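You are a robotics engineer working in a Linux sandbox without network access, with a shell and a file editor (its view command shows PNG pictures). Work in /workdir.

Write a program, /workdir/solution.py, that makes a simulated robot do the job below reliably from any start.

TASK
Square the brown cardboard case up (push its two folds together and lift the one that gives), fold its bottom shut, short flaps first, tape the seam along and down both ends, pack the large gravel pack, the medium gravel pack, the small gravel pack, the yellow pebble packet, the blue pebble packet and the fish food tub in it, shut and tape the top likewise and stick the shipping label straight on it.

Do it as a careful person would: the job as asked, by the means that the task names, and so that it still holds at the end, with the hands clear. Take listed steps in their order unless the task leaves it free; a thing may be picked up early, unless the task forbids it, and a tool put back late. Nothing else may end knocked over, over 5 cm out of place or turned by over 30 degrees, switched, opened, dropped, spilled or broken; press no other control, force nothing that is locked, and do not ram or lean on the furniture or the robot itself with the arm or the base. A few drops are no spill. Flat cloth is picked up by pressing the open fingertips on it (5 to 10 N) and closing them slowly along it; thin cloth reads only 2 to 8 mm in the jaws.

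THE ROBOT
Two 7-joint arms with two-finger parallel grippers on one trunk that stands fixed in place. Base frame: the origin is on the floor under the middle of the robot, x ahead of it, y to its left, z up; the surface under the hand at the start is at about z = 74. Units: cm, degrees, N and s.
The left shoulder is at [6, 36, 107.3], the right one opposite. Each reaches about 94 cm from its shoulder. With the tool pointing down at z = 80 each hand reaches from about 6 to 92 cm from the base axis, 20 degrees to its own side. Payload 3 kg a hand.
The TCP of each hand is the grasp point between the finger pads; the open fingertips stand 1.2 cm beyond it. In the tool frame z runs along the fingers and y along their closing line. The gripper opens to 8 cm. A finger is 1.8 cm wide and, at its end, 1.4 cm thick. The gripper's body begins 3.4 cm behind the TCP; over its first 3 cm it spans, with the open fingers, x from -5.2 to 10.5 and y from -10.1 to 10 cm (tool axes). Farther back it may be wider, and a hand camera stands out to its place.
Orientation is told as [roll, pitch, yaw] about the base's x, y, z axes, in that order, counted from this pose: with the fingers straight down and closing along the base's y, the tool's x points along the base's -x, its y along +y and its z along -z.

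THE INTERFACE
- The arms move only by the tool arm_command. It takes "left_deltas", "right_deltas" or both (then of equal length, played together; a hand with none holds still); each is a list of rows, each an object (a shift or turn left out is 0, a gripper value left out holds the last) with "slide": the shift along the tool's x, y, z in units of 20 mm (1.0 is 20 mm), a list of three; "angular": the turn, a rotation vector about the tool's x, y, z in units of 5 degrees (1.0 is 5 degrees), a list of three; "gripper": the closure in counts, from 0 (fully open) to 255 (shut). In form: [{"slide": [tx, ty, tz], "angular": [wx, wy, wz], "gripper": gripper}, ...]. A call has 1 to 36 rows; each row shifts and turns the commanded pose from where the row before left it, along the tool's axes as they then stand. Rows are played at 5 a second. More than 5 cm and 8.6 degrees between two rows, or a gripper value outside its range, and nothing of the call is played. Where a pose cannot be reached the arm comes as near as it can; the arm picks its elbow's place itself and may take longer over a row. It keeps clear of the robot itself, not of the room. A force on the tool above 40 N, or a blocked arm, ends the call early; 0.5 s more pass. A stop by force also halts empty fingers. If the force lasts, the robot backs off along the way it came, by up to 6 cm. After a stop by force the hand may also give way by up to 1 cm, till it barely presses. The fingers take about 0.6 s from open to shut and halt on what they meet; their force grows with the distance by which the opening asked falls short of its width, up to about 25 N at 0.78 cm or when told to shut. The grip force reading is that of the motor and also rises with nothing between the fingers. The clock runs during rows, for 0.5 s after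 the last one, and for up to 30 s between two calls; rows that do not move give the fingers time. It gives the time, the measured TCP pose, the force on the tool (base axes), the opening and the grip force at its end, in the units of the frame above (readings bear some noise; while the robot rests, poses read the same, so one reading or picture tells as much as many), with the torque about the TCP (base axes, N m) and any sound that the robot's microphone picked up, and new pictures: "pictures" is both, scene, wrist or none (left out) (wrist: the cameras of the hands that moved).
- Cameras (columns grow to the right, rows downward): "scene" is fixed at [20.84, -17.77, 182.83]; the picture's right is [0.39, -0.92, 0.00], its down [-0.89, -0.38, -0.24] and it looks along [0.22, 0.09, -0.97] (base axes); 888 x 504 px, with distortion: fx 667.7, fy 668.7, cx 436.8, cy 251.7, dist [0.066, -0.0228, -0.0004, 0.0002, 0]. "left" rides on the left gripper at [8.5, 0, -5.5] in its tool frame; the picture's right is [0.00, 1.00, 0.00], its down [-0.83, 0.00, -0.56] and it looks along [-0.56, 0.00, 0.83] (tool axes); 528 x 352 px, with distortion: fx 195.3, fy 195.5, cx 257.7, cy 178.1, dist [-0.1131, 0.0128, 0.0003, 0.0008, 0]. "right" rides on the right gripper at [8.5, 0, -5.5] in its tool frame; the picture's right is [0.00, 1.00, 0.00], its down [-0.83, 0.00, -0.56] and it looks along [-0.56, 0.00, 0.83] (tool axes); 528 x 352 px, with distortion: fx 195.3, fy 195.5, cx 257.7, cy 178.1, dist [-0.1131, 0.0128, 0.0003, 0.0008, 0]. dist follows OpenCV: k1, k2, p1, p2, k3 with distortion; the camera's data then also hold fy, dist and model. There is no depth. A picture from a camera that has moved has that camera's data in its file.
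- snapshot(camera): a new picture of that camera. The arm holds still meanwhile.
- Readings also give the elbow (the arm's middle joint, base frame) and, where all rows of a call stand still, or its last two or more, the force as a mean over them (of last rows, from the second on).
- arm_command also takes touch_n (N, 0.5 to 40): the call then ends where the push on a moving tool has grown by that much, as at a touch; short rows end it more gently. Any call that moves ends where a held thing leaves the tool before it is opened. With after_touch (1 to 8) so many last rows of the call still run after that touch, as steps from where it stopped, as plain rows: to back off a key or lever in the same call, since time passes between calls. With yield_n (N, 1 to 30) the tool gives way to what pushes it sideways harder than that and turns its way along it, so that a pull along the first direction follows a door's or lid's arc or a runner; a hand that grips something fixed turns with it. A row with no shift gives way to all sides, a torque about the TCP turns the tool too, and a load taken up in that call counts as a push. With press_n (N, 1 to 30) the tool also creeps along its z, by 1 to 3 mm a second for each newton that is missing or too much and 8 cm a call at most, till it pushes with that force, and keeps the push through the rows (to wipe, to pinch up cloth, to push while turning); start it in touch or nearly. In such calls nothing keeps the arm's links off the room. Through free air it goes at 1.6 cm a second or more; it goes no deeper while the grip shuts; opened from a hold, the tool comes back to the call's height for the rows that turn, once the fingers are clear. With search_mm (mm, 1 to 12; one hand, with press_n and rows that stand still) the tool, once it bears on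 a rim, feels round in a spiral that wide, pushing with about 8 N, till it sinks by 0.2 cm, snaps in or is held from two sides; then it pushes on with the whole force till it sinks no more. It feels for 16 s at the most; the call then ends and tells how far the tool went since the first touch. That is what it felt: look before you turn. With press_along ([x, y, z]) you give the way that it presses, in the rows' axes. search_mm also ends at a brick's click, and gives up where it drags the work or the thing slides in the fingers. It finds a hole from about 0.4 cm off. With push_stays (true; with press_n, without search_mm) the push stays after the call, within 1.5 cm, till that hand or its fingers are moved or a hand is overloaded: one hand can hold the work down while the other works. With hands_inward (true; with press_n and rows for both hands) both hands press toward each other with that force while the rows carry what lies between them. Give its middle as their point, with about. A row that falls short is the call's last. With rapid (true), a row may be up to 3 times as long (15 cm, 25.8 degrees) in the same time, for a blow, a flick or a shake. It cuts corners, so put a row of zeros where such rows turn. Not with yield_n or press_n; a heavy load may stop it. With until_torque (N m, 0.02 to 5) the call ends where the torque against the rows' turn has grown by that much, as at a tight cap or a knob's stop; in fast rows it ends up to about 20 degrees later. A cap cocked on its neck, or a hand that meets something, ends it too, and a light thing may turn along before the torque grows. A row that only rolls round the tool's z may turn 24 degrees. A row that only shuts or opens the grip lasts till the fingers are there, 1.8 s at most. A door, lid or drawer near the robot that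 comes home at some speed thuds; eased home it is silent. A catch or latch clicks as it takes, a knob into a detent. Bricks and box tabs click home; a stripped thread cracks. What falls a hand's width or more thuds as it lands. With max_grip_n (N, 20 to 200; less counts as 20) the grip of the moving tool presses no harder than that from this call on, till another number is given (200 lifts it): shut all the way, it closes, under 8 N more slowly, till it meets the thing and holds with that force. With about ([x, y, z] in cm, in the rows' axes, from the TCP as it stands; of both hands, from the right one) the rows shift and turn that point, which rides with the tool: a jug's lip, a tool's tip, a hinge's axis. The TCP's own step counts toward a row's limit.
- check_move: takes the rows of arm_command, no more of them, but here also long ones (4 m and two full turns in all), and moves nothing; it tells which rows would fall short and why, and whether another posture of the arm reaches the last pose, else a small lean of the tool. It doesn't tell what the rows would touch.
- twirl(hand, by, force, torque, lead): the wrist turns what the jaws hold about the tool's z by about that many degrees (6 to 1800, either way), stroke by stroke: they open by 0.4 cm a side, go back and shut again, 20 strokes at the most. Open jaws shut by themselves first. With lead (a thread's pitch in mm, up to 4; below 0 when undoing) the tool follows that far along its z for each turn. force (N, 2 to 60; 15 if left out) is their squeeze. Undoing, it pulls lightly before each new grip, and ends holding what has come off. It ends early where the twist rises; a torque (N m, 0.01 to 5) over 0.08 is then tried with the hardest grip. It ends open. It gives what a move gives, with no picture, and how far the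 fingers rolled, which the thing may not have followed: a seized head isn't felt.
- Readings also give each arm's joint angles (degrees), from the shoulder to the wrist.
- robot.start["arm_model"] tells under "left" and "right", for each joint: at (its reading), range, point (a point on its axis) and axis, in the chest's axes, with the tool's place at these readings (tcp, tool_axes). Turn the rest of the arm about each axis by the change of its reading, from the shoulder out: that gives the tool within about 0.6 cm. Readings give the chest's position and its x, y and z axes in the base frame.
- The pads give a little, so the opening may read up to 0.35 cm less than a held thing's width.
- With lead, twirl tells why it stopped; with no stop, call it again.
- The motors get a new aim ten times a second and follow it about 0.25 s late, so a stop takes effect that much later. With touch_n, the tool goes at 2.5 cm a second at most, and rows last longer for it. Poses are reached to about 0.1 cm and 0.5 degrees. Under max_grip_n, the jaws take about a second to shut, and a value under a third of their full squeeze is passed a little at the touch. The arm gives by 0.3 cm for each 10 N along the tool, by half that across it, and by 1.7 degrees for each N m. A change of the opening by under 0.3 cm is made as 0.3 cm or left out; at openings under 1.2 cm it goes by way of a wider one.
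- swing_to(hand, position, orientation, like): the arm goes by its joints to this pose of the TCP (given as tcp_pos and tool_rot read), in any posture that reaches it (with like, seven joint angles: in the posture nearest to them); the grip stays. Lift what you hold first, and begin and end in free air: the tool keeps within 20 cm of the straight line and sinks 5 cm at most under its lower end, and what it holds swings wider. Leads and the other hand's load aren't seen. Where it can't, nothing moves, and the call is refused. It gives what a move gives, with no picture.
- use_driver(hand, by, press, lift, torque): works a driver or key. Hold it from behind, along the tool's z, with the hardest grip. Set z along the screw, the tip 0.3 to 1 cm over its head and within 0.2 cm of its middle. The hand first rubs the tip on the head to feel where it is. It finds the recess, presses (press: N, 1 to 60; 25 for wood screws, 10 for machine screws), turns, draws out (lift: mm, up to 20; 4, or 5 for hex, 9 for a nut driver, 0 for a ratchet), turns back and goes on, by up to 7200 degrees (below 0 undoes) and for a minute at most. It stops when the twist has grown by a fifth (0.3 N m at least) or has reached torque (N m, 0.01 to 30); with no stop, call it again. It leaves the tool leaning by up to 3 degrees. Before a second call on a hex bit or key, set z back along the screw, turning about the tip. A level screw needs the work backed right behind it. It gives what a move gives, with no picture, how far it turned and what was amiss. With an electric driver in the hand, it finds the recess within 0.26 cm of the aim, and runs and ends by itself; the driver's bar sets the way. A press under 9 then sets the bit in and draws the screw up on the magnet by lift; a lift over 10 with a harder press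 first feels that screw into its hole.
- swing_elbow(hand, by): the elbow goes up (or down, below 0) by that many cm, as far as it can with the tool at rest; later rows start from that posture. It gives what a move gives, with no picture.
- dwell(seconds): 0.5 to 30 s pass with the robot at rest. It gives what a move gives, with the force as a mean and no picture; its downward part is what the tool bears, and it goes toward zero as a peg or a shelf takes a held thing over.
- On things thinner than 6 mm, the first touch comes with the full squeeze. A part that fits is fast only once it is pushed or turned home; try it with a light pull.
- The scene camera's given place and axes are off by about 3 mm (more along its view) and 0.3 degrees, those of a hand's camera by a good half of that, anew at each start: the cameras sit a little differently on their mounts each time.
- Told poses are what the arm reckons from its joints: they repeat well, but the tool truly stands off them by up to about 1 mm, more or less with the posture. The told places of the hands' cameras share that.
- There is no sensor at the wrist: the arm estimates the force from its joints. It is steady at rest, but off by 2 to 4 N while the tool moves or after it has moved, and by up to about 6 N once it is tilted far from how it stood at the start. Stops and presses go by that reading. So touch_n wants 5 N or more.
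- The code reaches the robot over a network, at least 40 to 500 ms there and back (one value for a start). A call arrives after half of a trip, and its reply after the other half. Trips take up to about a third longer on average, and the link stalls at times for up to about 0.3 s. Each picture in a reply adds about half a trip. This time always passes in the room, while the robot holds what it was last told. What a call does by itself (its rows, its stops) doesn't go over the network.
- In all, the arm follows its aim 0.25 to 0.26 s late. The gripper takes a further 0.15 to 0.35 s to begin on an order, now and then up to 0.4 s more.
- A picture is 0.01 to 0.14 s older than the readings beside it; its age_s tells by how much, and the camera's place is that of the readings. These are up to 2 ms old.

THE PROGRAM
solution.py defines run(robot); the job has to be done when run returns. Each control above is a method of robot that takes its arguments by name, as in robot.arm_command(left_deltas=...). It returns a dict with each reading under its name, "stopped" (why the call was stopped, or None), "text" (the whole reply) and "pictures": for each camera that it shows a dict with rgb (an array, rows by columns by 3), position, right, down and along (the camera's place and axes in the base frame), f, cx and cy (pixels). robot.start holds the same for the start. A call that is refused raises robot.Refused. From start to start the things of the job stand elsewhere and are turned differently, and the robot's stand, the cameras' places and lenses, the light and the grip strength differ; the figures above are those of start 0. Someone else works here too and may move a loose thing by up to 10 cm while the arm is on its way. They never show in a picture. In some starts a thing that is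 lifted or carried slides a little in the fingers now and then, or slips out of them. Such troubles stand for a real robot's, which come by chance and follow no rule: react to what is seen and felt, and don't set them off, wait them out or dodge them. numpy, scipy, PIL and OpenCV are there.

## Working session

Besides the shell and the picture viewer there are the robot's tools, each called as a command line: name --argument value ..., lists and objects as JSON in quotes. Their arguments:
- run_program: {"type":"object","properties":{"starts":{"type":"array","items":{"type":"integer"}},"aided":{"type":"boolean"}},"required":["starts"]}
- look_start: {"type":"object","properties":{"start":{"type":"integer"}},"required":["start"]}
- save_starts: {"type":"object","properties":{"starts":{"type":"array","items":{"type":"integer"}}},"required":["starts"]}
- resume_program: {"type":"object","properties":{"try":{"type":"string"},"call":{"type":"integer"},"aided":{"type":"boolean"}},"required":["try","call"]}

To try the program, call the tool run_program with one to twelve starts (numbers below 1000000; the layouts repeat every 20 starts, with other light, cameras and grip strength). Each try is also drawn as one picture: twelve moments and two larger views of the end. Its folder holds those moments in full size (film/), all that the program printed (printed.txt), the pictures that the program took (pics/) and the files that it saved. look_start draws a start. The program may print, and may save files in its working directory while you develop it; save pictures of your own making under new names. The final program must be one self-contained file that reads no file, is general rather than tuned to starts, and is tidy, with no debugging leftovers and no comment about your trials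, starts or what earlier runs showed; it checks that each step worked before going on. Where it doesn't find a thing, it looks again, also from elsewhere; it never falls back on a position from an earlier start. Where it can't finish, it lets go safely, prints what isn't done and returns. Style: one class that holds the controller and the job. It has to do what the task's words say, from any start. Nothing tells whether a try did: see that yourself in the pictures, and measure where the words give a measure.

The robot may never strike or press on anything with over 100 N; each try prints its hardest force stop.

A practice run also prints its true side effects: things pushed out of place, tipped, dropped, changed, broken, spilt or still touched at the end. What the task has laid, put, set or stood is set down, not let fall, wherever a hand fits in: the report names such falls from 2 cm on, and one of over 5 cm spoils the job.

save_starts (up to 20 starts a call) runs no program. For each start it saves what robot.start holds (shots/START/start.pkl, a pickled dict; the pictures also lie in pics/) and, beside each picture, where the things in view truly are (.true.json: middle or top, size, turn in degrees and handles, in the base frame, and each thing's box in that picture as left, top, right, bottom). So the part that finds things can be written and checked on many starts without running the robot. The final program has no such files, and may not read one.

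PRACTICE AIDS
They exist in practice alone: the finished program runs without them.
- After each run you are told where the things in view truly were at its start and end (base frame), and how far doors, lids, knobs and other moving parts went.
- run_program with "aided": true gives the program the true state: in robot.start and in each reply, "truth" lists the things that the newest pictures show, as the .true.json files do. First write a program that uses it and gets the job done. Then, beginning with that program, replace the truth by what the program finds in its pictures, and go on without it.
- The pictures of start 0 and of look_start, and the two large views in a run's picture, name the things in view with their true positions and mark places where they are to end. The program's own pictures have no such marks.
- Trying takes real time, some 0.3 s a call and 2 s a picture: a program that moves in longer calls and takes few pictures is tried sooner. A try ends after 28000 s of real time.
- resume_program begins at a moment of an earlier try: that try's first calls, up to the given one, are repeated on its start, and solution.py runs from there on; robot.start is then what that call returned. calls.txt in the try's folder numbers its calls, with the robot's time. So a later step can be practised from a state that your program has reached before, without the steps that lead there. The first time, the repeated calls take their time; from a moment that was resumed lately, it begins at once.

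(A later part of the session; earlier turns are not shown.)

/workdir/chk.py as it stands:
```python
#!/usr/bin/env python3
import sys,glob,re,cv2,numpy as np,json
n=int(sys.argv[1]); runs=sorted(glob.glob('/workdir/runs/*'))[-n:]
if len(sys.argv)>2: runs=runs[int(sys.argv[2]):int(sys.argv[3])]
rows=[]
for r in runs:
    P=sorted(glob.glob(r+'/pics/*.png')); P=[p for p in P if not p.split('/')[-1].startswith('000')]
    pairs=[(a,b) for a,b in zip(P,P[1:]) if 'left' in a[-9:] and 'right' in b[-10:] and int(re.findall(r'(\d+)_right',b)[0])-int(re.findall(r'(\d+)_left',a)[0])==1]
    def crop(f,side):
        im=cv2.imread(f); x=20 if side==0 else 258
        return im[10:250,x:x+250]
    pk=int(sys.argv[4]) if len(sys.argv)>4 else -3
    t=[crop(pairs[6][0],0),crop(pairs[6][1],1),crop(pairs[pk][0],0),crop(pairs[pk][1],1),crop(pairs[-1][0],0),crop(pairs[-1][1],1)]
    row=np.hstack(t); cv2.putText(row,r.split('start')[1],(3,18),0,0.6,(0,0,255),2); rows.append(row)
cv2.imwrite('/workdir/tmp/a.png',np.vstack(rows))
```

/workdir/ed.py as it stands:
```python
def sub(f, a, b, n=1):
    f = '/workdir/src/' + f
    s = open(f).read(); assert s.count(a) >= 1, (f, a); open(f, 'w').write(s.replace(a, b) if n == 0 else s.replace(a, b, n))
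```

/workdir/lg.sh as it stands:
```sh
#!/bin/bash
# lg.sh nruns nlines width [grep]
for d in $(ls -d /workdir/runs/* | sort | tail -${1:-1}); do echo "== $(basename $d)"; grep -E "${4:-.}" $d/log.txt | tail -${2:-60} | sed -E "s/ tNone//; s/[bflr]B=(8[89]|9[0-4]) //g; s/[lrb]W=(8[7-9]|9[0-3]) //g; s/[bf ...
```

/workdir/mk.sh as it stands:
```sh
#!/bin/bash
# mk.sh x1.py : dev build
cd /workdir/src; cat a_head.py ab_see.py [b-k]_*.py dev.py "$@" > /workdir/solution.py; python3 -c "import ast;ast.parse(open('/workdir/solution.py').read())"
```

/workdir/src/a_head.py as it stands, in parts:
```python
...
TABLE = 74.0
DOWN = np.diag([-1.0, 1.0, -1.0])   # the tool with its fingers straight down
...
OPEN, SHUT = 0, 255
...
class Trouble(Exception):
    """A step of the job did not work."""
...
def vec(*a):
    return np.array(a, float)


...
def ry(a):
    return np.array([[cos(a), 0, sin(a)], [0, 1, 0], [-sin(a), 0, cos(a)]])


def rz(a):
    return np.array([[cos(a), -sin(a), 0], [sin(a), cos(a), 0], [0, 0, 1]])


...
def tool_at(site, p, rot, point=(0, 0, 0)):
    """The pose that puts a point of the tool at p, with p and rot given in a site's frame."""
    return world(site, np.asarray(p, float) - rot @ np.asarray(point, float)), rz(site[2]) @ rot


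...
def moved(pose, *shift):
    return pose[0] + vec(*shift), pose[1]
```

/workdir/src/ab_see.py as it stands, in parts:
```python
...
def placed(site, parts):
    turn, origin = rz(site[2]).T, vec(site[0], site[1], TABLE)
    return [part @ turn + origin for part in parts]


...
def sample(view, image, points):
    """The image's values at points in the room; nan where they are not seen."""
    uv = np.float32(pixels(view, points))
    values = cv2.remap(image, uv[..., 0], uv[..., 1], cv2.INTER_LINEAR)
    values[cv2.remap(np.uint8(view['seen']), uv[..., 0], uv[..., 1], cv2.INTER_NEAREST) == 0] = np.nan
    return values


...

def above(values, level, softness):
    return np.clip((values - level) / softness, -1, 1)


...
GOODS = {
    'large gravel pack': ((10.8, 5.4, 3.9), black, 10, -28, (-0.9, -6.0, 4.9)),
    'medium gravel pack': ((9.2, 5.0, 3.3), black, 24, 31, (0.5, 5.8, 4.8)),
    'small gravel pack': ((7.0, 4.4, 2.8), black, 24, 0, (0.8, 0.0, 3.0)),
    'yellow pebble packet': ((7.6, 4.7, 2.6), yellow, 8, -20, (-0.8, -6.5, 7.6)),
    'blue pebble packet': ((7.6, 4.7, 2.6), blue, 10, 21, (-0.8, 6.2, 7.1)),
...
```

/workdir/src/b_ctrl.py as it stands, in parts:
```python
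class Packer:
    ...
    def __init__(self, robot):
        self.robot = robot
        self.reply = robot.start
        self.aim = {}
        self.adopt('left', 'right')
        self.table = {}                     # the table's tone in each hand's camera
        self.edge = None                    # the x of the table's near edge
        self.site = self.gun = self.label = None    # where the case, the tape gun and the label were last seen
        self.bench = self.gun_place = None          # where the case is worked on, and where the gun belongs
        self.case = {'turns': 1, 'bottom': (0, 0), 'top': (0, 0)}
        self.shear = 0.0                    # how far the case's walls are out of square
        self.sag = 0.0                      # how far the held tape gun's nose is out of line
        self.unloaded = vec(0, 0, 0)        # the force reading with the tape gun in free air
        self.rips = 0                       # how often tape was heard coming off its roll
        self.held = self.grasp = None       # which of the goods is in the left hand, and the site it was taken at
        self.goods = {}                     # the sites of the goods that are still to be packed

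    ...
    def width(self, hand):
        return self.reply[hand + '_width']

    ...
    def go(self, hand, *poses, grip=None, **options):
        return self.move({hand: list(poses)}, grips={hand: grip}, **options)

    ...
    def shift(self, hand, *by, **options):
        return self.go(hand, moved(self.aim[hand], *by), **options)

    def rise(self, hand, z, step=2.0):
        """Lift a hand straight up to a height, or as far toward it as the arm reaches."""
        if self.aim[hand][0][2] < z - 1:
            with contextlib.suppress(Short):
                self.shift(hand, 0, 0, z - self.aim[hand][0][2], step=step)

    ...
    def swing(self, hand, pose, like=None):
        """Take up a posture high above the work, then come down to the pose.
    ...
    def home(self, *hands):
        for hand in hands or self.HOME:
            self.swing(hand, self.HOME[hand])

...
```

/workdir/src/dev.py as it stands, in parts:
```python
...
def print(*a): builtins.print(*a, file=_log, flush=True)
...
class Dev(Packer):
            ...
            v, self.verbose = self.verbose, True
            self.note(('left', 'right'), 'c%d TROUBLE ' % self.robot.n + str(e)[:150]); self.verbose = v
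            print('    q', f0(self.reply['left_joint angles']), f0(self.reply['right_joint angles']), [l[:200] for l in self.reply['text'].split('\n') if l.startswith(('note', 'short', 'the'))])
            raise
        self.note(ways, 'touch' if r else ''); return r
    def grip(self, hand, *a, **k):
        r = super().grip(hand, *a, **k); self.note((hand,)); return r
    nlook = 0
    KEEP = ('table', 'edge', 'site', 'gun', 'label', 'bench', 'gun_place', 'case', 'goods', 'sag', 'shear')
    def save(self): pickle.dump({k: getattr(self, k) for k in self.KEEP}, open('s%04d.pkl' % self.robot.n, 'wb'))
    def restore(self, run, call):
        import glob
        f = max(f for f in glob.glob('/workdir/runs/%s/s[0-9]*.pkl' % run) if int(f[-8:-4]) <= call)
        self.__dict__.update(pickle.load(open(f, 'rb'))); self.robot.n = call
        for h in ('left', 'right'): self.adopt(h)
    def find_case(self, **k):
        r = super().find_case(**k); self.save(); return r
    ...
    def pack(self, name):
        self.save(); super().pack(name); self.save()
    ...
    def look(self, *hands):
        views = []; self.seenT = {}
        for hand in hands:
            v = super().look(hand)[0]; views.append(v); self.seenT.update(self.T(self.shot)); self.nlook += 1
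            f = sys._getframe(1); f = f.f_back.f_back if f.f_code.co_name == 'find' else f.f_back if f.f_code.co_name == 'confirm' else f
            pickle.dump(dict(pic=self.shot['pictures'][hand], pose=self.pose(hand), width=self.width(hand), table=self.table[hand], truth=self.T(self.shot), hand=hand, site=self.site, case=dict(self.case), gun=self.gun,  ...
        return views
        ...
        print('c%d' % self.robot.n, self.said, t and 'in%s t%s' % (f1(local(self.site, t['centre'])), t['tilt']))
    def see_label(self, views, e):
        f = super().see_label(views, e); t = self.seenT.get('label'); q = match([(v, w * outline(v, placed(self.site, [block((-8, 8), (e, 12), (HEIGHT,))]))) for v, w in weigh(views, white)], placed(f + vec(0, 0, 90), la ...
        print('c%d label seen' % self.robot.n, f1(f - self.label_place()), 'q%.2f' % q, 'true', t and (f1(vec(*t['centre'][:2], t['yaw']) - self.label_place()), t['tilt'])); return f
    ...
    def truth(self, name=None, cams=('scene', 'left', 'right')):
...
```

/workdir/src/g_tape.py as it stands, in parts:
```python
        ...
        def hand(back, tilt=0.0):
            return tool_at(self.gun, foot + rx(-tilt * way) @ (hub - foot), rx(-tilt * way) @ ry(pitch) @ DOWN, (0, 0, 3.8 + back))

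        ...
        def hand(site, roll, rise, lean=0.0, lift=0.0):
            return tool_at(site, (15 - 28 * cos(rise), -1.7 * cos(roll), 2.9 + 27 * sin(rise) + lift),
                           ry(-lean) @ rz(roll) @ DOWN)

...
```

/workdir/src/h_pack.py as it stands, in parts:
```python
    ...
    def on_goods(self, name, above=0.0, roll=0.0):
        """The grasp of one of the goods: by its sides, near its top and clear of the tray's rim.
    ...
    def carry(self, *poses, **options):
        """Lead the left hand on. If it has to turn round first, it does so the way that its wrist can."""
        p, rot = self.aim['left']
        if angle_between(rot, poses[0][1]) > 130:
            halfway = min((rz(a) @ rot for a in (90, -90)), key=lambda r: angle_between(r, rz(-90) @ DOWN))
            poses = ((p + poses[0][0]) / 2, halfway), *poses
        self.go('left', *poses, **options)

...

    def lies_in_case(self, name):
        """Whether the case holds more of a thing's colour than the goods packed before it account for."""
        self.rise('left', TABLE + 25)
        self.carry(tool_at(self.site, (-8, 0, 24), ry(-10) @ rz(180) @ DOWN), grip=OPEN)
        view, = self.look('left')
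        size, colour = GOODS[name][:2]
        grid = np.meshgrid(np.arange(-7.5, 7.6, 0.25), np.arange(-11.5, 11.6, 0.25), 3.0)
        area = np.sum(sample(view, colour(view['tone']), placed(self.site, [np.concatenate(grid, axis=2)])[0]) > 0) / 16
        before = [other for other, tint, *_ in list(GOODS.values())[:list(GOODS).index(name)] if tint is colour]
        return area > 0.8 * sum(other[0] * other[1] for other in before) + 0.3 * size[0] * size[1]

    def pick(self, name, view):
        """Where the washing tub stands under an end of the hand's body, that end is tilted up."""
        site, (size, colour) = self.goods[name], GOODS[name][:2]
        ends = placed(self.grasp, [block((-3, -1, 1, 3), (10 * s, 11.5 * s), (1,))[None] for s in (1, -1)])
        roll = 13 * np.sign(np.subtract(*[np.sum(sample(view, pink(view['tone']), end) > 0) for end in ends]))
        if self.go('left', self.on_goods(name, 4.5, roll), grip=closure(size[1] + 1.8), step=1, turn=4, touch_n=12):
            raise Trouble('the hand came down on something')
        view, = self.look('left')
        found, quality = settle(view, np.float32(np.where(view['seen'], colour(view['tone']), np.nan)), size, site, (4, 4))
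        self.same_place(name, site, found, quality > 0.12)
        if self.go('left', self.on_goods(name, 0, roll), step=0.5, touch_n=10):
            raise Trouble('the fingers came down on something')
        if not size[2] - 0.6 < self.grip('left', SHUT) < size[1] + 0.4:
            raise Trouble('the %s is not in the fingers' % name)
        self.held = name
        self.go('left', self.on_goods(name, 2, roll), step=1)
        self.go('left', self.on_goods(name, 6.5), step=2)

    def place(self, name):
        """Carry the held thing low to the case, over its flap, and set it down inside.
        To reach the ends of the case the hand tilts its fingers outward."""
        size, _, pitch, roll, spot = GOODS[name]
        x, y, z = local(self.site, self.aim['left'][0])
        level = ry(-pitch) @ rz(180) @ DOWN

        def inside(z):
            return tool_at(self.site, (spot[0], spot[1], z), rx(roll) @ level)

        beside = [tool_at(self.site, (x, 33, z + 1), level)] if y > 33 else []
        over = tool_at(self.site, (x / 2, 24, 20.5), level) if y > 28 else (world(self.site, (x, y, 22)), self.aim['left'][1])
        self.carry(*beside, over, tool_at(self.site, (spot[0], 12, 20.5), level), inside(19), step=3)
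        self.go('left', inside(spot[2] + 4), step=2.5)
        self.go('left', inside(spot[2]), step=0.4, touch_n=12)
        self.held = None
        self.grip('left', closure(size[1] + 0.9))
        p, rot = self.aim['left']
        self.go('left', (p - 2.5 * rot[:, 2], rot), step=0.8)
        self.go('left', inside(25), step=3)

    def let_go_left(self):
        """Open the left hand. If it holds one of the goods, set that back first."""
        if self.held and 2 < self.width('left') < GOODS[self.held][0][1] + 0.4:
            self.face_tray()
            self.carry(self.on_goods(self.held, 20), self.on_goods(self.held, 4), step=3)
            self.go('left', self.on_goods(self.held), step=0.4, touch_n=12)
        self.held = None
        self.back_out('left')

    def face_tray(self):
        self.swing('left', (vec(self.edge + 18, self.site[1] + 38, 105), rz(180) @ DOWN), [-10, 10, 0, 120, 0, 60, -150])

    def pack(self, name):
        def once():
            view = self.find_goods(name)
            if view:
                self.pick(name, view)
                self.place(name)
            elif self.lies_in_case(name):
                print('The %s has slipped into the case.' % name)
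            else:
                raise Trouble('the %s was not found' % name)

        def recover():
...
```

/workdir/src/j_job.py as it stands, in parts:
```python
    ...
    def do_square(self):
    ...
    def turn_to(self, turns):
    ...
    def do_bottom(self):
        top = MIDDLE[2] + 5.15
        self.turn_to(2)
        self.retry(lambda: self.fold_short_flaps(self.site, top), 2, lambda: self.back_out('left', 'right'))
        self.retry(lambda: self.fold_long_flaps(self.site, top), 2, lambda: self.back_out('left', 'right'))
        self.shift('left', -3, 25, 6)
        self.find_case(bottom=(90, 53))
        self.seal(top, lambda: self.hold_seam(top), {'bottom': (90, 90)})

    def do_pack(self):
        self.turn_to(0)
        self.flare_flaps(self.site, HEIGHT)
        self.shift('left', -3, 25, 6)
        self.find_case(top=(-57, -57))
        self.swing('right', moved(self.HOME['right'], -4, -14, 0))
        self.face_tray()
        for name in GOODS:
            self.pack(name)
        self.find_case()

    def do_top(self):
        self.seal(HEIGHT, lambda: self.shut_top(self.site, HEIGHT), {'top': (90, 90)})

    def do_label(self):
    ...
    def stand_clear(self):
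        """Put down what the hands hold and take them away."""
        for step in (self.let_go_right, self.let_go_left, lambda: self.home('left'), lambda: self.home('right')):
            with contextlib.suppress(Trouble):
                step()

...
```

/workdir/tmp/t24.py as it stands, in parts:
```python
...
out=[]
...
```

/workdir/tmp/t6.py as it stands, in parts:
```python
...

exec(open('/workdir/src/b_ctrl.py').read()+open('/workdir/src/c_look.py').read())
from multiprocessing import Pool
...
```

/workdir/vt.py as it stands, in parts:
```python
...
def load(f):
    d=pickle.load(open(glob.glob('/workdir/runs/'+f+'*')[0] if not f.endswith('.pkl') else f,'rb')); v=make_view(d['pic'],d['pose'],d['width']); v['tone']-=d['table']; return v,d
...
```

View /workdir/tmp/a.png

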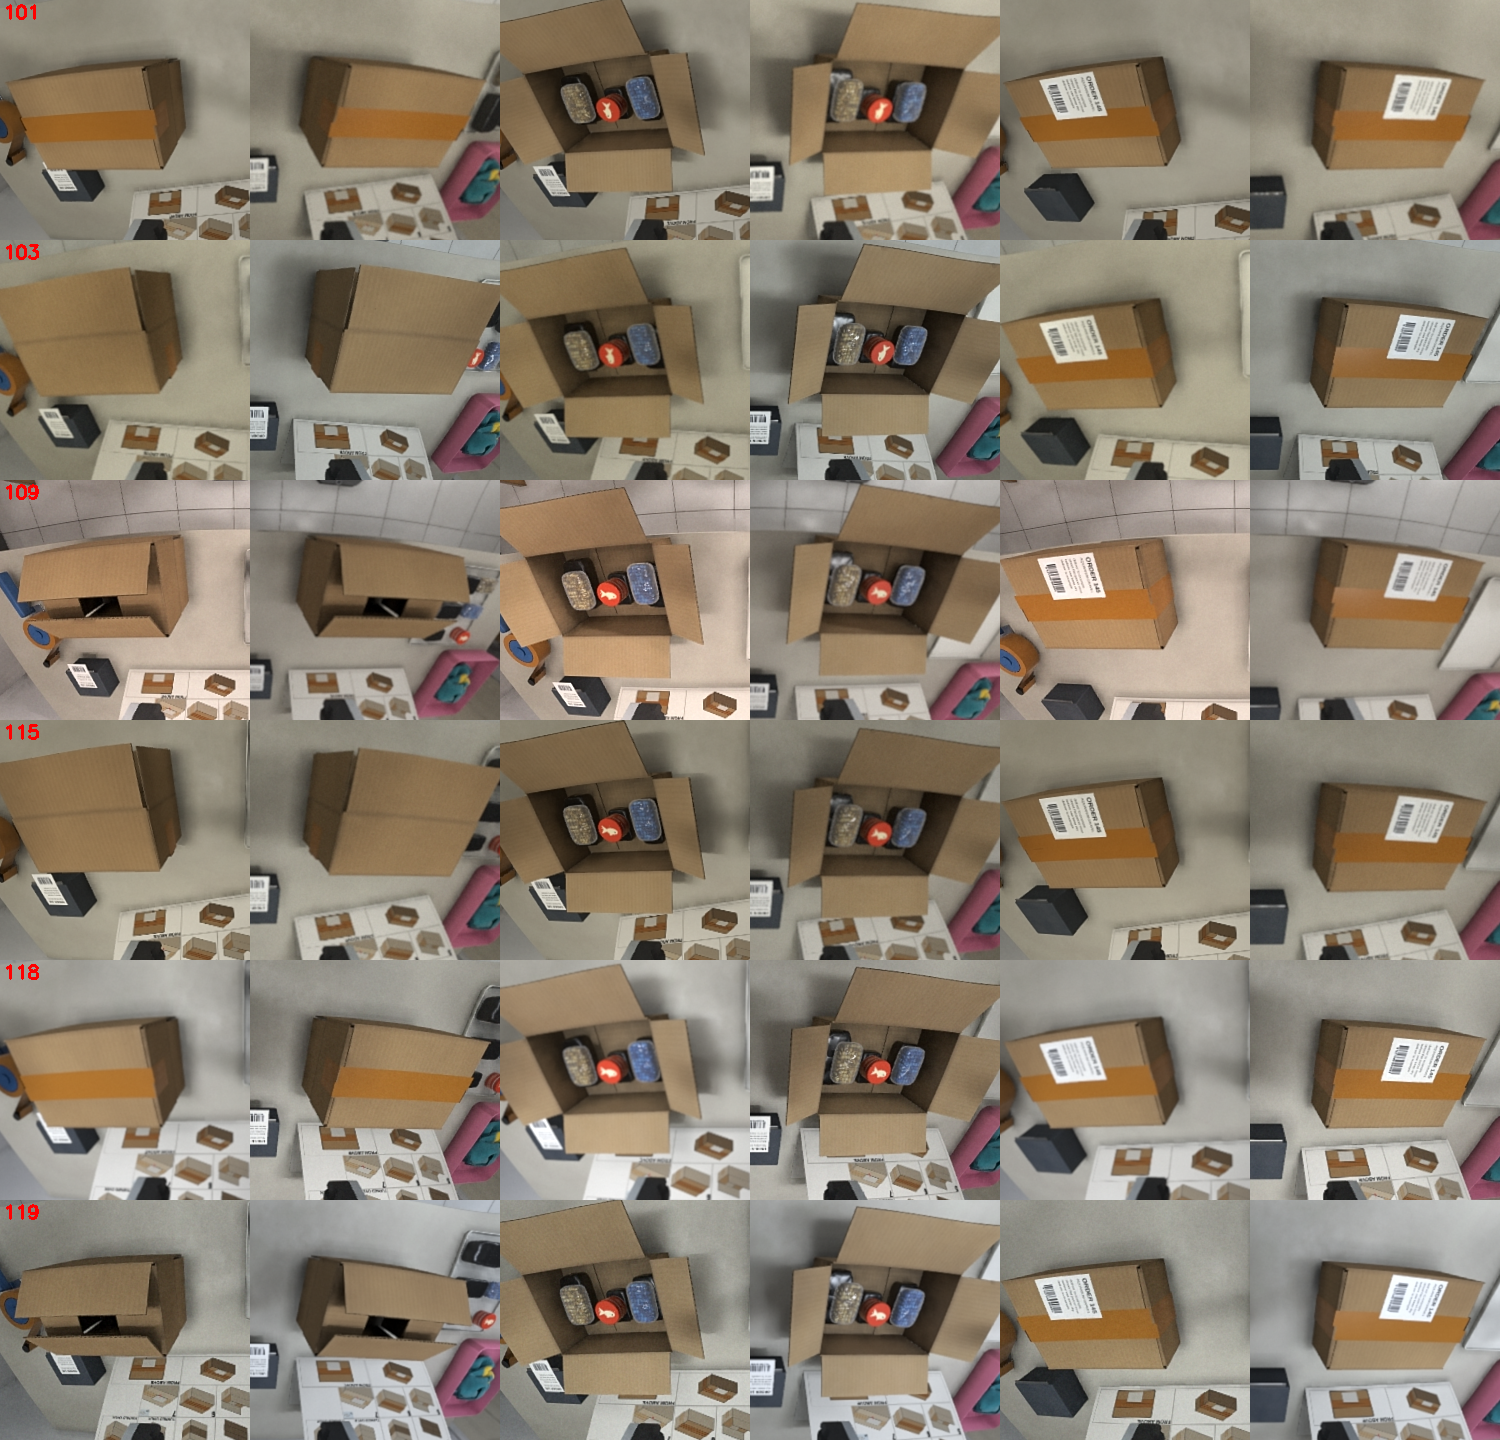

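```bash
cd /workdir; python3 - <<'E'
import cv2
im=cv2.imread('/workdir/start0/pics/000_scene.png'); print(im.shape)
E
ls tmp/*.png | head -30
```

```text
(504, 888, 3)
tmp/a.png
tmp/b.png
tmp/rights.png
tmp/scenes.png
```

```bash
cd /workdir; python3 - <<'E'
import glob,re,json,cv2,numpy as np
r='runs/115_start118'
P=sorted(glob.glob(r+'/pics/*_left.png')); out=[]
for p in P:
    d=json.load(open(p[:-4]+'.json')); pos=d.get('position')
    if pos[2]<100 and pos[1]>0: out.append((p,pos))
for p,pos in out: print(p[-12:-9],np.round(pos,1),end=' | ')
low=[p for p,pos in out if pos[2]<92][1:]
ims=[cv2.putText(cv2.imread(p)[20:300,90:430].copy(),p[-12:-9],(3,18),0,0.6,(0,0,255),2) for p in low][:8]
while len(ims)%4: ims.append(ims[0]*0)
cv2.imwrite('tmp/a.png',np.vstack([np.hstack(ims[i:i+4]) for i in range(0,len(ims),4)]))
E
```

```text
035 [44.4 11.2 85.7] | 300 [33.  21.2 96. ] | 302 [33.  19.3 89.2] | 315 [40.6 21.4 95.4] | 317 [40.9 17.5 90.2] | 330 [48.2 21.4 95.3] | 332 [48.9 17.7 90. ] | 345 [32.7 31.9 95.1] | 347 [32.1 30.4 87.9] | 355 [32.  31.9 94.9] | 358 [32.4 30.3 87.9] | 366 [32.4 31.9 95. ] | 368 [32.2 30.3 88. ] | 381 [41.4 32.  95. ] | 383 [40.1 28.5 88.2] | 396 [58.4 25.2 95.9] | 398 [56.4 24.5 89.6] | 
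```

View /workdir/tmp/a.png

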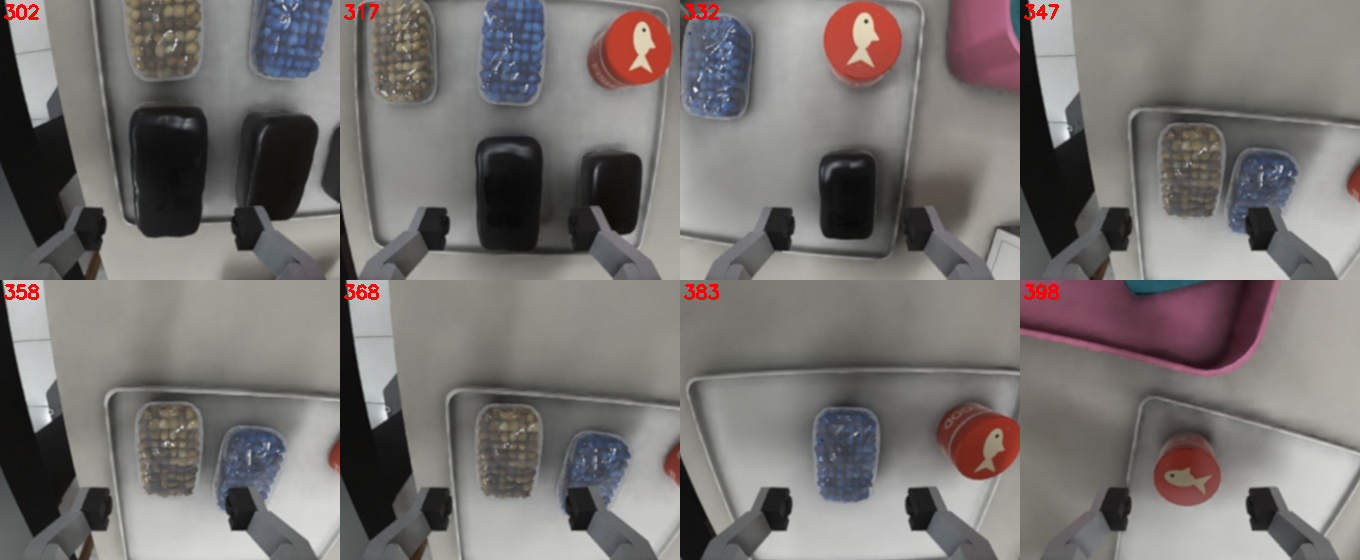

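```bash
cd /workdir; cat > tmp/e1.py <<'E'
from ed import sub
sub('h_pack.py', """        if self.go('left', self.on_goods(name, 0, roll), step=0.5, touch_n=10):
            raise Trouble('the fingers came down on something')
""", """        if self.go('left', self.on_goods(name, 0, roll), step=0.5, touch_n=10):
            if self.aim['left'][0][2] > self.on_goods(name, 0.4, roll)[0][2]:
                self.make_room()
            raise Trouble('the fingers came down on something')
""")
sub('h_pack.py', """    def pick(self, name, view):""", """    def make_room(self):
        \"\"\"A finger has come down on a neighbour of the thing to be taken: feel which one, and slide that neighbour away.\"\"\"
        before, across = vec(*self.reply['left_torque']), self.aim['left'][1][:, 1] * (1, 1, 0)
        self.shift('left', 0, 0, -0.35, step=0.2)
        side = np.sign(np.cross(across, (0, 0, 1)) @ (vec(*self.reply['left_torque']) - before))
        self.shift('left', *(1.4 * side * across), step=0.3, grip=OPEN)

    def pick(self, name, view):""")
sub('h_pack.py', """        self.go('left', inside(spot[2]), step=0.4, touch_n=12)
        self.held = None
""", """        if not self.holds_goods():
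            raise Trouble('the %s has left the fingers' % name)
        self.go('left', inside(spot[2]), step=0.4, touch_n=12)
        self.held = None
""")
sub('h_pack.py', """    def let_go_left(self):
        \"\"\"Open the left hand. If it holds one of the goods, set that back first.\"\"\"
        if self.held and 2 < self.width('left') < GOODS[self.held][0][1] + 0.4:
""", """    def holds_goods(self):
        return self.held is not None and 2 < self.width('left') < GOODS[self.held][0][1] + 0.4

    def let_go_left(self):
        \"\"\"Open the left hand. If it holds one of the goods, set that back first.\"\"\"
        if self.holds_goods():
""")
sub('j_job.py', """        self.turn_to(2)
""", """        self.turn_to(2)
        if abs(self.shear) > 15:
            raise Trouble('the case is not square')
""")
E
python3 -c "exec(open('tmp/e1.py').read())"; grep -n "snapshot" runs/115_start118/calls.txt | awk '{print $1}' | sed 's/.*://' | tr '\n' ' '; ls runs/115_start118/pics/*.png | sed -E 's/.*\/([0-9]+)_.*/\1/' | tr '\n' ' '
```

```text
7 8 13 14 25 26 28 29 62 63 81 82 109 110 118 123 129 139 169 182 183 201 202 220 221 247 248 256 258 270 272 284 286 298 300 308 310 318 320 332 334 346 348 365 366 402 407 413 424 454 467 468 475 480 487 522 523 000 000 000 008 010 016 017 031 032 035 036 082 083 105 106 138 139 148 153 160 171 205 220 221 240 241 261 262 290 291 300 302 315 317 330 332 345 347 355 358 366 368 381 383 396 398 416 417 455 460 466 477 509 522 523 531 536 543 579 580 
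```

```bash
cd /workdir; cat > src/x18.py <<'E'
def main(b):
    b.restore('111_start37', 400); b.robot.n = 297
    st = pickle.load(open('/workdir/runs/111_start18/s0008.pkl', 'rb'))
    T = b.truth(None); b.site = vec(46.2, -21.2, 0.5); b.case.update(turns=0, bottom=(90, 90), top=(-57, -57))
    b.table = {}; b.home('left'); b.look('left'); b.swing('right', b.HOME['right']); b.look('right'); b.find_case()
    b.swing('right', moved(b.HOME['right'], -4, -14, 0)); b.face_tray()
    b.goods = {'yellow pebble packet': vec(32.7, 22.7, 90), 'blue pebble packet': vec(41, 22.7, 90), 'fish food tub': vec(49.3, 22.7, 0)}
    mr = b.make_room
    def m2():
        b.verbose = True; b.show = ('yellow', 'blue'); print(b.reply['left_torque']); mr(); print(b.reply['left_torque']); b.verbose = False; b.show = ()
    b.make_room = m2
    def areas():
        b.lies_in_case('fish food tub'); view, = b.look('left')
        grid = np.meshgrid(np.arange(-7.5, 7.6, 0.25), np.arange(-11.5, 11.6, 0.25), 3.0)
        print('areas', [np.sum(sample(view, c(view['tone']), placed(b.site, [np.concatenate(grid, axis=2)])[0]) > 0) / 16 for c in (black, yellow, blue, red)])
    for n in list(GOODS)[3:]:
        areas(); b.pack(n)
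    areas()
E
./mk.sh x18.py
```

```text
(no output)
```

resume_program --try "115_start118" --call 297 --aided true

```text
start 118: the program ran to its end; ended at 699 s after 0 calls; force stops 0; side effects: none; picture: runs/116_start118/film.png
truly, at the start (base frame, cm): brown cardboard case middle [44.0, -10.0, 74.1], turned -90.0 degrees; large gravel pack middle [32.7, 12.0, 76.3], turned -92.0 degrees; brown cardboard case inside top [39.5, -10.0, 82.3], turned -90.0 degrees; medium gravel pack middle [41.0, 12.0, 76.0], turned -89.0 degrees; small gravel pack middle [49.3, 12.0, 75.8], turned -86.0 degrees; yellow pebble packet middle [32.7, 22.7, 75.7], turned -88.0 degrees; blue pebble packet middle [41.0, 22.7, 75.7], turned -93.0 degrees; fish food tub middle [49.3, 22.7, 76.3], turned -90.0 degrees; shipping label middle [61.5, -45.0, 81.5], turned -90.0 degrees; brown cardboard case back top flap middle [53.1, -26.0, 75.0], turned to 0.0 degrees (shut 90.0, open 0.0); cardboard case leaflet middle [74.0, -12.0, 87.3], turned -90.0 degrees; teal t-shirt middle [71.1, 32.9, 77.4], its own corners (two of the hem, then the upper outer ends) [[72.3, 29.7, 75.2], [72.9, 32.3, 74.5], [79.7, 38.8, 74.5], [61.2, 30.2, 74.6]], the middle of its top edge [69.4, 37.3, 74.6], 21% lying open; brown cardboard case back wall middle [44.0, -26.0, 75.0], turned to 178.0 degrees (shut 90.0, open 0.0); pink washing tub middle [71.0, 32.8, 77.5], turned 0.0 degrees; brown cardboard case front top flap middle [53.0, -10.0, 74.1], turned to 0.0 degrees (shut 90.0, open 0.0); label feeder middle [65.0, -45.0, 77.7], turned -90.0 degrees
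truly, at the end (base frame, cm): brown cardboard case middle [54.4, -21.0, 79.1], turned -89.0 degrees; large gravel pack middle [45.7, -29.2, 76.6], turned -176.0 degrees; brown cardboard case inside top [46.2, -21.2, 74.7], turned -89.0 degrees; medium gravel pack middle [46.1, -13.6, 76.3], turned 178.0 degrees; small gravel pack middle [47.5, -20.9, 75.7], turned -178.0 degrees; yellow pebble packet middle [32.7, 22.7, 75.7], turned -88.0 degrees; blue pebble packet middle [38.4, 21.1, 75.7], turned -92.0 degrees; fish food tub middle [49.3, 22.7, 76.3], turned -90.0 degrees; shipping label middle [61.5, -45.0, 81.5], turned -90.0 degrees; order tray middle [41.0, 16.5, 74.6], turned -90.0 degrees; brown cardboard case left top flap middle [45.8, -5.8, 86.0], turned to -56.2 degrees (shut 90.0, open 0.0); brown cardboard case left wall middle [45.9, -9.2, 79.1], turned to 88.7 degrees (shut 90.0, open 0.0); brown cardboard case left bottom flap middle [46.1, -13.2, 74.5], turned to 90.0 degrees (shut 90.0, open 0.0); teal t-shirt middle [71.1, 32.9, 77.4], its own corners (two of the hem, then the upper outer ends) [[72.3, 29.7, 75.2], [72.9, 32.3, 74.5], [79.7, 38.8, 74.5], [61.2, 30.2, 74.6]], the middle of its top edge [69.4, 37.3, 74.6], 21% lying open; pink washing tub middle [71.0, 32.8, 77.5], turned 0.0 degrees; brown cardboard case right top flap middle [46.7, -36.9, 86.0], turned to -56.9 degrees (shut 90.0, open 0.0)
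truly, parts that move: brown cardboard case back top flap turns from 90 (shut) to 0 (open) degrees: 0 at the start, -97 to 1.6 on the way, -56.5 at the end; brown cardboard case back wall turns from 90 (shut) to 0 (open) degrees: 178 at the start, 46.5 to 178 on the way, 91.3 at the end; brown cardboard case front top flap turns from 90 (shut) to 0 (open) degrees: 0 at the start, -99.8 to 2.1 on the way, -58 at the end; brown cardboard case left top flap turns from 90 (shut) to 0 (open) degrees: 0 at the start, -96.7 to 0.3 on the way, -56.2 at the end; brown cardboard case back bottom flap turns from 90 (shut) to 0 (open) degrees: 0 at the start, 0 to 90.4 on the way, 90.2 at the end; brown cardboard case left wall turns from 90 (shut) to 0 (open) degrees: 2 at the start, 2 to 133.5 on the way, 88.7 at the end; brown cardboard case left bottom flap turns from 90 (shut) to 0 (open) degrees: 0 at the start, 0 to 149.1 on the way, 90 at the end; brown cardboard case front bottom flap turns from 90 (shut) to 0 (open) degrees: 0 at the start, 0 to 90.5 on the way, 90.3 at the end
```

```bash
cd /workdir; ./lg.sh 1 50 200
```

```text
== 116_start118
confirm 
Traceback (most recent call last):
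  File "solution.py", line 1588, in run
    try: main(b)
         ~~~~^^^
  File "solution.py", line 1625, in main
    st = pickle.load(open('/workdir/runs/111_start18/s0008.pkl', 'rb'))
                     ~~~~^^^^^^^^^^^^^^^^^^^^^^^^^^^^^^^^^^^^^^^^^^^^^
FileNotFoundError: [Errno 2] No such file or directory: '/workdir/runs/111_start18/s0008.pkl'
```

```bash
cd /workdir; sed -i '/s0008.pkl/d' src/x18.py; ./mk.sh x18.py
```

```text
(no output)
```

resume_program --try "115_start118" --call 297 --aided true

```text
start 118: the program ran to its end; ended at 875 s after 88 calls; force stops 0; side effects: none; picture: runs/117_start118/film.png
truly, at the start (base frame, cm): brown cardboard case middle [44.0, -10.0, 74.1], turned -90.0 degrees; large gravel pack middle [32.7, 12.0, 76.3], turned -92.0 degrees; brown cardboard case inside top [39.5, -10.0, 82.3], turned -90.0 degrees; medium gravel pack middle [41.0, 12.0, 76.0], turned -89.0 degrees; small gravel pack middle [49.3, 12.0, 75.8], turned -86.0 degrees; yellow pebble packet middle [32.7, 22.7, 75.7], turned -88.0 degrees; blue pebble packet middle [41.0, 22.7, 75.7], turned -93.0 degrees; fish food tub middle [49.3, 22.7, 76.3], turned -90.0 degrees; shipping label middle [61.5, -45.0, 81.5], turned -90.0 degrees; brown cardboard case back top flap middle [53.1, -26.0, 75.0], turned to 0.0 degrees (shut 90.0, open 0.0); cardboard case leaflet middle [74.0, -12.0, 87.3], turned -90.0 degrees; teal t-shirt middle [71.1, 32.9, 77.4], its own corners (two of the hem, then the upper outer ends) [[72.3, 29.7, 75.2], [72.9, 32.3, 74.5], [79.7, 38.8, 74.5], [61.2, 30.2, 74.6]], the middle of its top edge [69.4, 37.3, 74.6], 21% lying open; brown cardboard case back wall middle [44.0, -26.0, 75.0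], turned to 178.0 degrees (shut 90.0, open 0.0); pink washing tub middle [71.0, 32.8, 77.5], turned 0.0 degrees; brown cardboard case front top flap middle [53.0, -10.0, 74.1], turned to 0.0 degrees (shut 90.0, open 0.0); label feeder middle [65.0, -45.0, 77.7], turned -90.0 degrees
truly, at the end (base frame, cm): brown cardboard case middle [54.4, -21.0, 79.1], turned -89.0 degrees; large gravel pack middle [45.7, -29.2, 76.6], turned -176.0 degrees; brown cardboard case inside top [46.2, -21.2, 74.7], turned -89.0 degrees; medium gravel pack middle [46.1, -13.6, 76.3], turned 178.0 degrees; small gravel pack middle [47.5, -20.9, 75.7], turned -178.0 degrees; yellow pebble packet middle [46.0, -28.3, 79.8], turned -176.0 degrees; blue pebble packet middle [45.8, -14.5, 79.2], turned -177.0 degrees; fish food tub middle [47.0, -21.2, 79.0], turned -103.0 degrees; shipping label middle [61.5, -45.0, 81.5], turned -90.0 degrees; brown cardboard case back top flap middle [34.7, -21.8, 86.4], turned to -56.5 degrees (shut 90.0, open 0.0); brown cardboard case back wall middle [38.1, -21.7, 79.1], turned to 91.3 degrees (shut 90.0, open 0.0); brown cardboard case left top flap middle [45.8, -5.8, 86.0], turned to -56.2 degrees (shut 90.0, open 0.0); brown cardboard case right top flap middle [46.7, -36.9, 86.0], turned to -56.9 degrees (shut 90.0, open 0.0); brown cardboard case front top flap middle [57.8, -20.9, 86.3], turned to -58.0 degrees (shut 90.0, open 0.0); brown cardboard case left wall middle [45.9, -9.2, 79.1], turned to 88.7 degrees (shut 90.0, open 0.0); brown cardboard case right wall middle [46.5, -33.5, 79.1], turned to 88.7 degrees (shut 90.0, open 0.0)
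truly, parts that move: brown cardboard case back top flap turns from 90 (shut) to 0 (open) degrees: 0 at the start, -56.5 to 0 on the way, -56.5 at the end; brown cardboard case back wall turns from 90 (shut) to 0 (open) degrees: 178 at the start, 91.3 to 178 on the way, 91.3 at the end; brown cardboard case front top flap turns from 90 (shut) to 0 (open) degrees: 0 at the start, -58 to 0 on the way, -58 at the end; brown cardboard case left top flap turns from 90 (shut) to 0 (open) degrees: -56.2 at the start, -56.2 to -56.2 on the way, -56.2 at the end; brown cardboard case left wall turns from 90 (shut) to 0 (open) degrees: 88.7 at the start, 88.7 to 88.7 on the way, 88.7 at the end; brown cardboard case left bottom flap turns from 90 (shut) to 0 (open) degrees: 90 at the start, 90 to 90 on the way, 90 at the end; brown cardboard case right top flap turns from 90 (shut) to 0 (open) degrees: -56.9 at the start, -56.9 to -56.9 on the way, -56.9 at the end; brown cardboard case right wall turns from 90 (shut) to 0 (open) degrees: 88.7 at the start, 88.7 to 88.7 on the way, 88.7 at the end
```

```bash
cd /workdir; ./lg.sh 1 50 200
```

```text
== 117_start118
  truth None t=699 lT=-56 rT=-57
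c313 case(46.5 -21.2 1.5 1.0)  err(0.3 0.1 0.1) q0.67 bT=-56 fT=-58 lT=-56 rT=-57
areas [np.float64(150.4375), np.float64(190.125), np.float64(0.0), np.float64(0.0)]
[-0.04, 0.08, 0.06]
make_room:1200 L(32.7 22.8 78.3) F(1 2 9) w6.51 lT=-56 rT=-57 yellow(32.7 22.7 75.7) y-88 t0 blue(38.4 21.1 75.7) y-92 t0 
make_room:1202 L(33.9 22.8 78.3) F(-5 3 10) lT=-56 rT=-57 yellow(32.7 22.7 75.7) y-88 t0 blue(40.4 21.1 75.7) y-92 t0 
[-0.22, -0.32, -0.2]
Trying again, as the fingers came down on something.
c348 yellow err(0.0 -0.0 -1.6) in(-0.7 -7.1 5.8) t1
areas [np.float64(154.1875), np.float64(211.1875), np.float64(0.0), np.float64(0.0625)]
c365 blue err(0.1 0.0 -3.3) in(-0.5 6.6 5.2) t3
areas [np.float64(141.625), np.float64(202.0), np.float64(36.875), np.float64(0.0)]
c382 tub err(0.3 0.1 89.8) in(0.5 -0.0 5.0) t1
areas [np.float64(123.9375), np.float64(190.3125), np.float64(36.75), np.float64(18.5)]
confirm  yell 0.0/0.28 yell 0.1/0.31 blue 0.1/0.45 tub 0.3/0.43
```

```bash
cd /workdir; cat > tmp/e1.py <<'E'
from ed import sub
s=open('src/h_pack.py').read()
a=s.index("    def lies_in_case"); b=s.index("    def make_room")
s=s[:a]+'''    def look_into_case(self):
        """The tones of the case's inside, seen from above, at 16 points to the square cm."""
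        self.rise('left', TABLE + 25)
        self.carry(tool_at(self.site, (-8, 0, 24), ry(-10) @ rz(180) @ DOWN), grip=OPEN, step=3)
        view, = self.look('left')
        grid = np.meshgrid(np.arange(-7.5, 7.6, 0.25), np.arange(-11.5, 11.6, 0.25), 3.0)
        return sample(view, view['tone'], placed(self.site, [np.concatenate(grid, axis=2)])[0])

    def lies_in_case(self, name):
        """Whether something of this thing's size has been added to the case's contents."""
        now, size = self.look_into_case(), GOODS[name][0]
        if changed_points(self.contents, now) / 16 < 0.3 * size[0] * size[1]:
            return False
        self.contents = now
        return True

'''+s[b:]
open('src/h_pack.py','w').write(s)
sub('h_pack.py', """            elif self.lies_in_case(name):
                print('The %s has slipped into the case.' % name)
            else:
                raise Trouble('the %s was not found' % name)
""", """            if not self.lies_in_case(name):
                raise Trouble('the %s is not %s' % (name, 'seen in the case' if view else 'found'))
""")
sub('j_job.py', """        self.face_tray()
        for name in GOODS:""", """        self.face_tray()
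        self.contents = self.look_into_case()
        for name in GOODS:""")
sub('b_ctrl.py', """        self.goods = {}   """, """        self.contents = None                # how the inside of the case looked after the last thing went in
        self.goods = {}   """)
sub('ab_see.py', """def above(values""", """def changed_points(before, after):
    \"\"\"At how many points two maps of tones differ, thin edges and a change of the whole light apart.\"\"\"
    change = np.nan_to_num(after - before - np.nanmedian(after - before, axis=(0, 1)))
    changed = np.uint8(np.linalg.norm(cv2.GaussianBlur(change, (0, 0), 1) * (2, 2, 1), axis=2) > 0.45)
    return int(cv2.morphologyEx(changed, cv2.MORPH_OPEN, np.ones((5, 5), np.uint8)).sum())


def above(values""")
sub('dev.py', "'sag', 'shear')", "'sag', 'shear', 'contents')")
sub('dev.py', "    def see_label(", """    def look_into_case(self):
        now = super().look_into_case()
        if self.contents is not None: self.conf = getattr(self, 'conf', '') + ' in=%.0f' % (changed_points(self.contents, now) / 16)
        return now
    def see_label(""")
E
python3 -c "exec(open('tmp/e1.py').read())"; cat > src/x18.py <<'E'
def main(b):
    b.restore('111_start16', 400)
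    b.contents = b.look_into_case()
    for n in GOODS:
        b.pack(n)
        if n[0] in 'lsb': b.face_tray(); print(b.lies_in_case('fish food tub'))
E
./mk.sh x18.py; ls -d runs/* | tail -13 | tr '\n' ' '
```

```text
runs/111_start35 runs/111_start37 runs/112_start16 runs/113_start16 runs/114_start16 runs/115_start101 runs/115_start103 runs/115_start109 runs/115_start115 runs/115_start118 runs/115_start119 runs/116_start118 runs/117_start118 
```

resume_program --try "114_start16" --call 0 --aided true

```text
refused: call: 1 to 263 in that try
```

```bash
cd /workdir; cat > src/x18.py <<'E'
def main(b):
    pack = b.pack
    def p2(n):
        pack(n)
        if n[0] in 'mb': b.face_tray(); b.conf += ' null'; b.look_into_case()
    b.pack = p2
    b.do_square(); b.do_bottom(); b.do_pack(); b.truth('packed'); b.do_top(); b.do_label(); b.stand_clear(); b.truth('end')
E
./mk.sh x18.py
```

```text
(no output)
```

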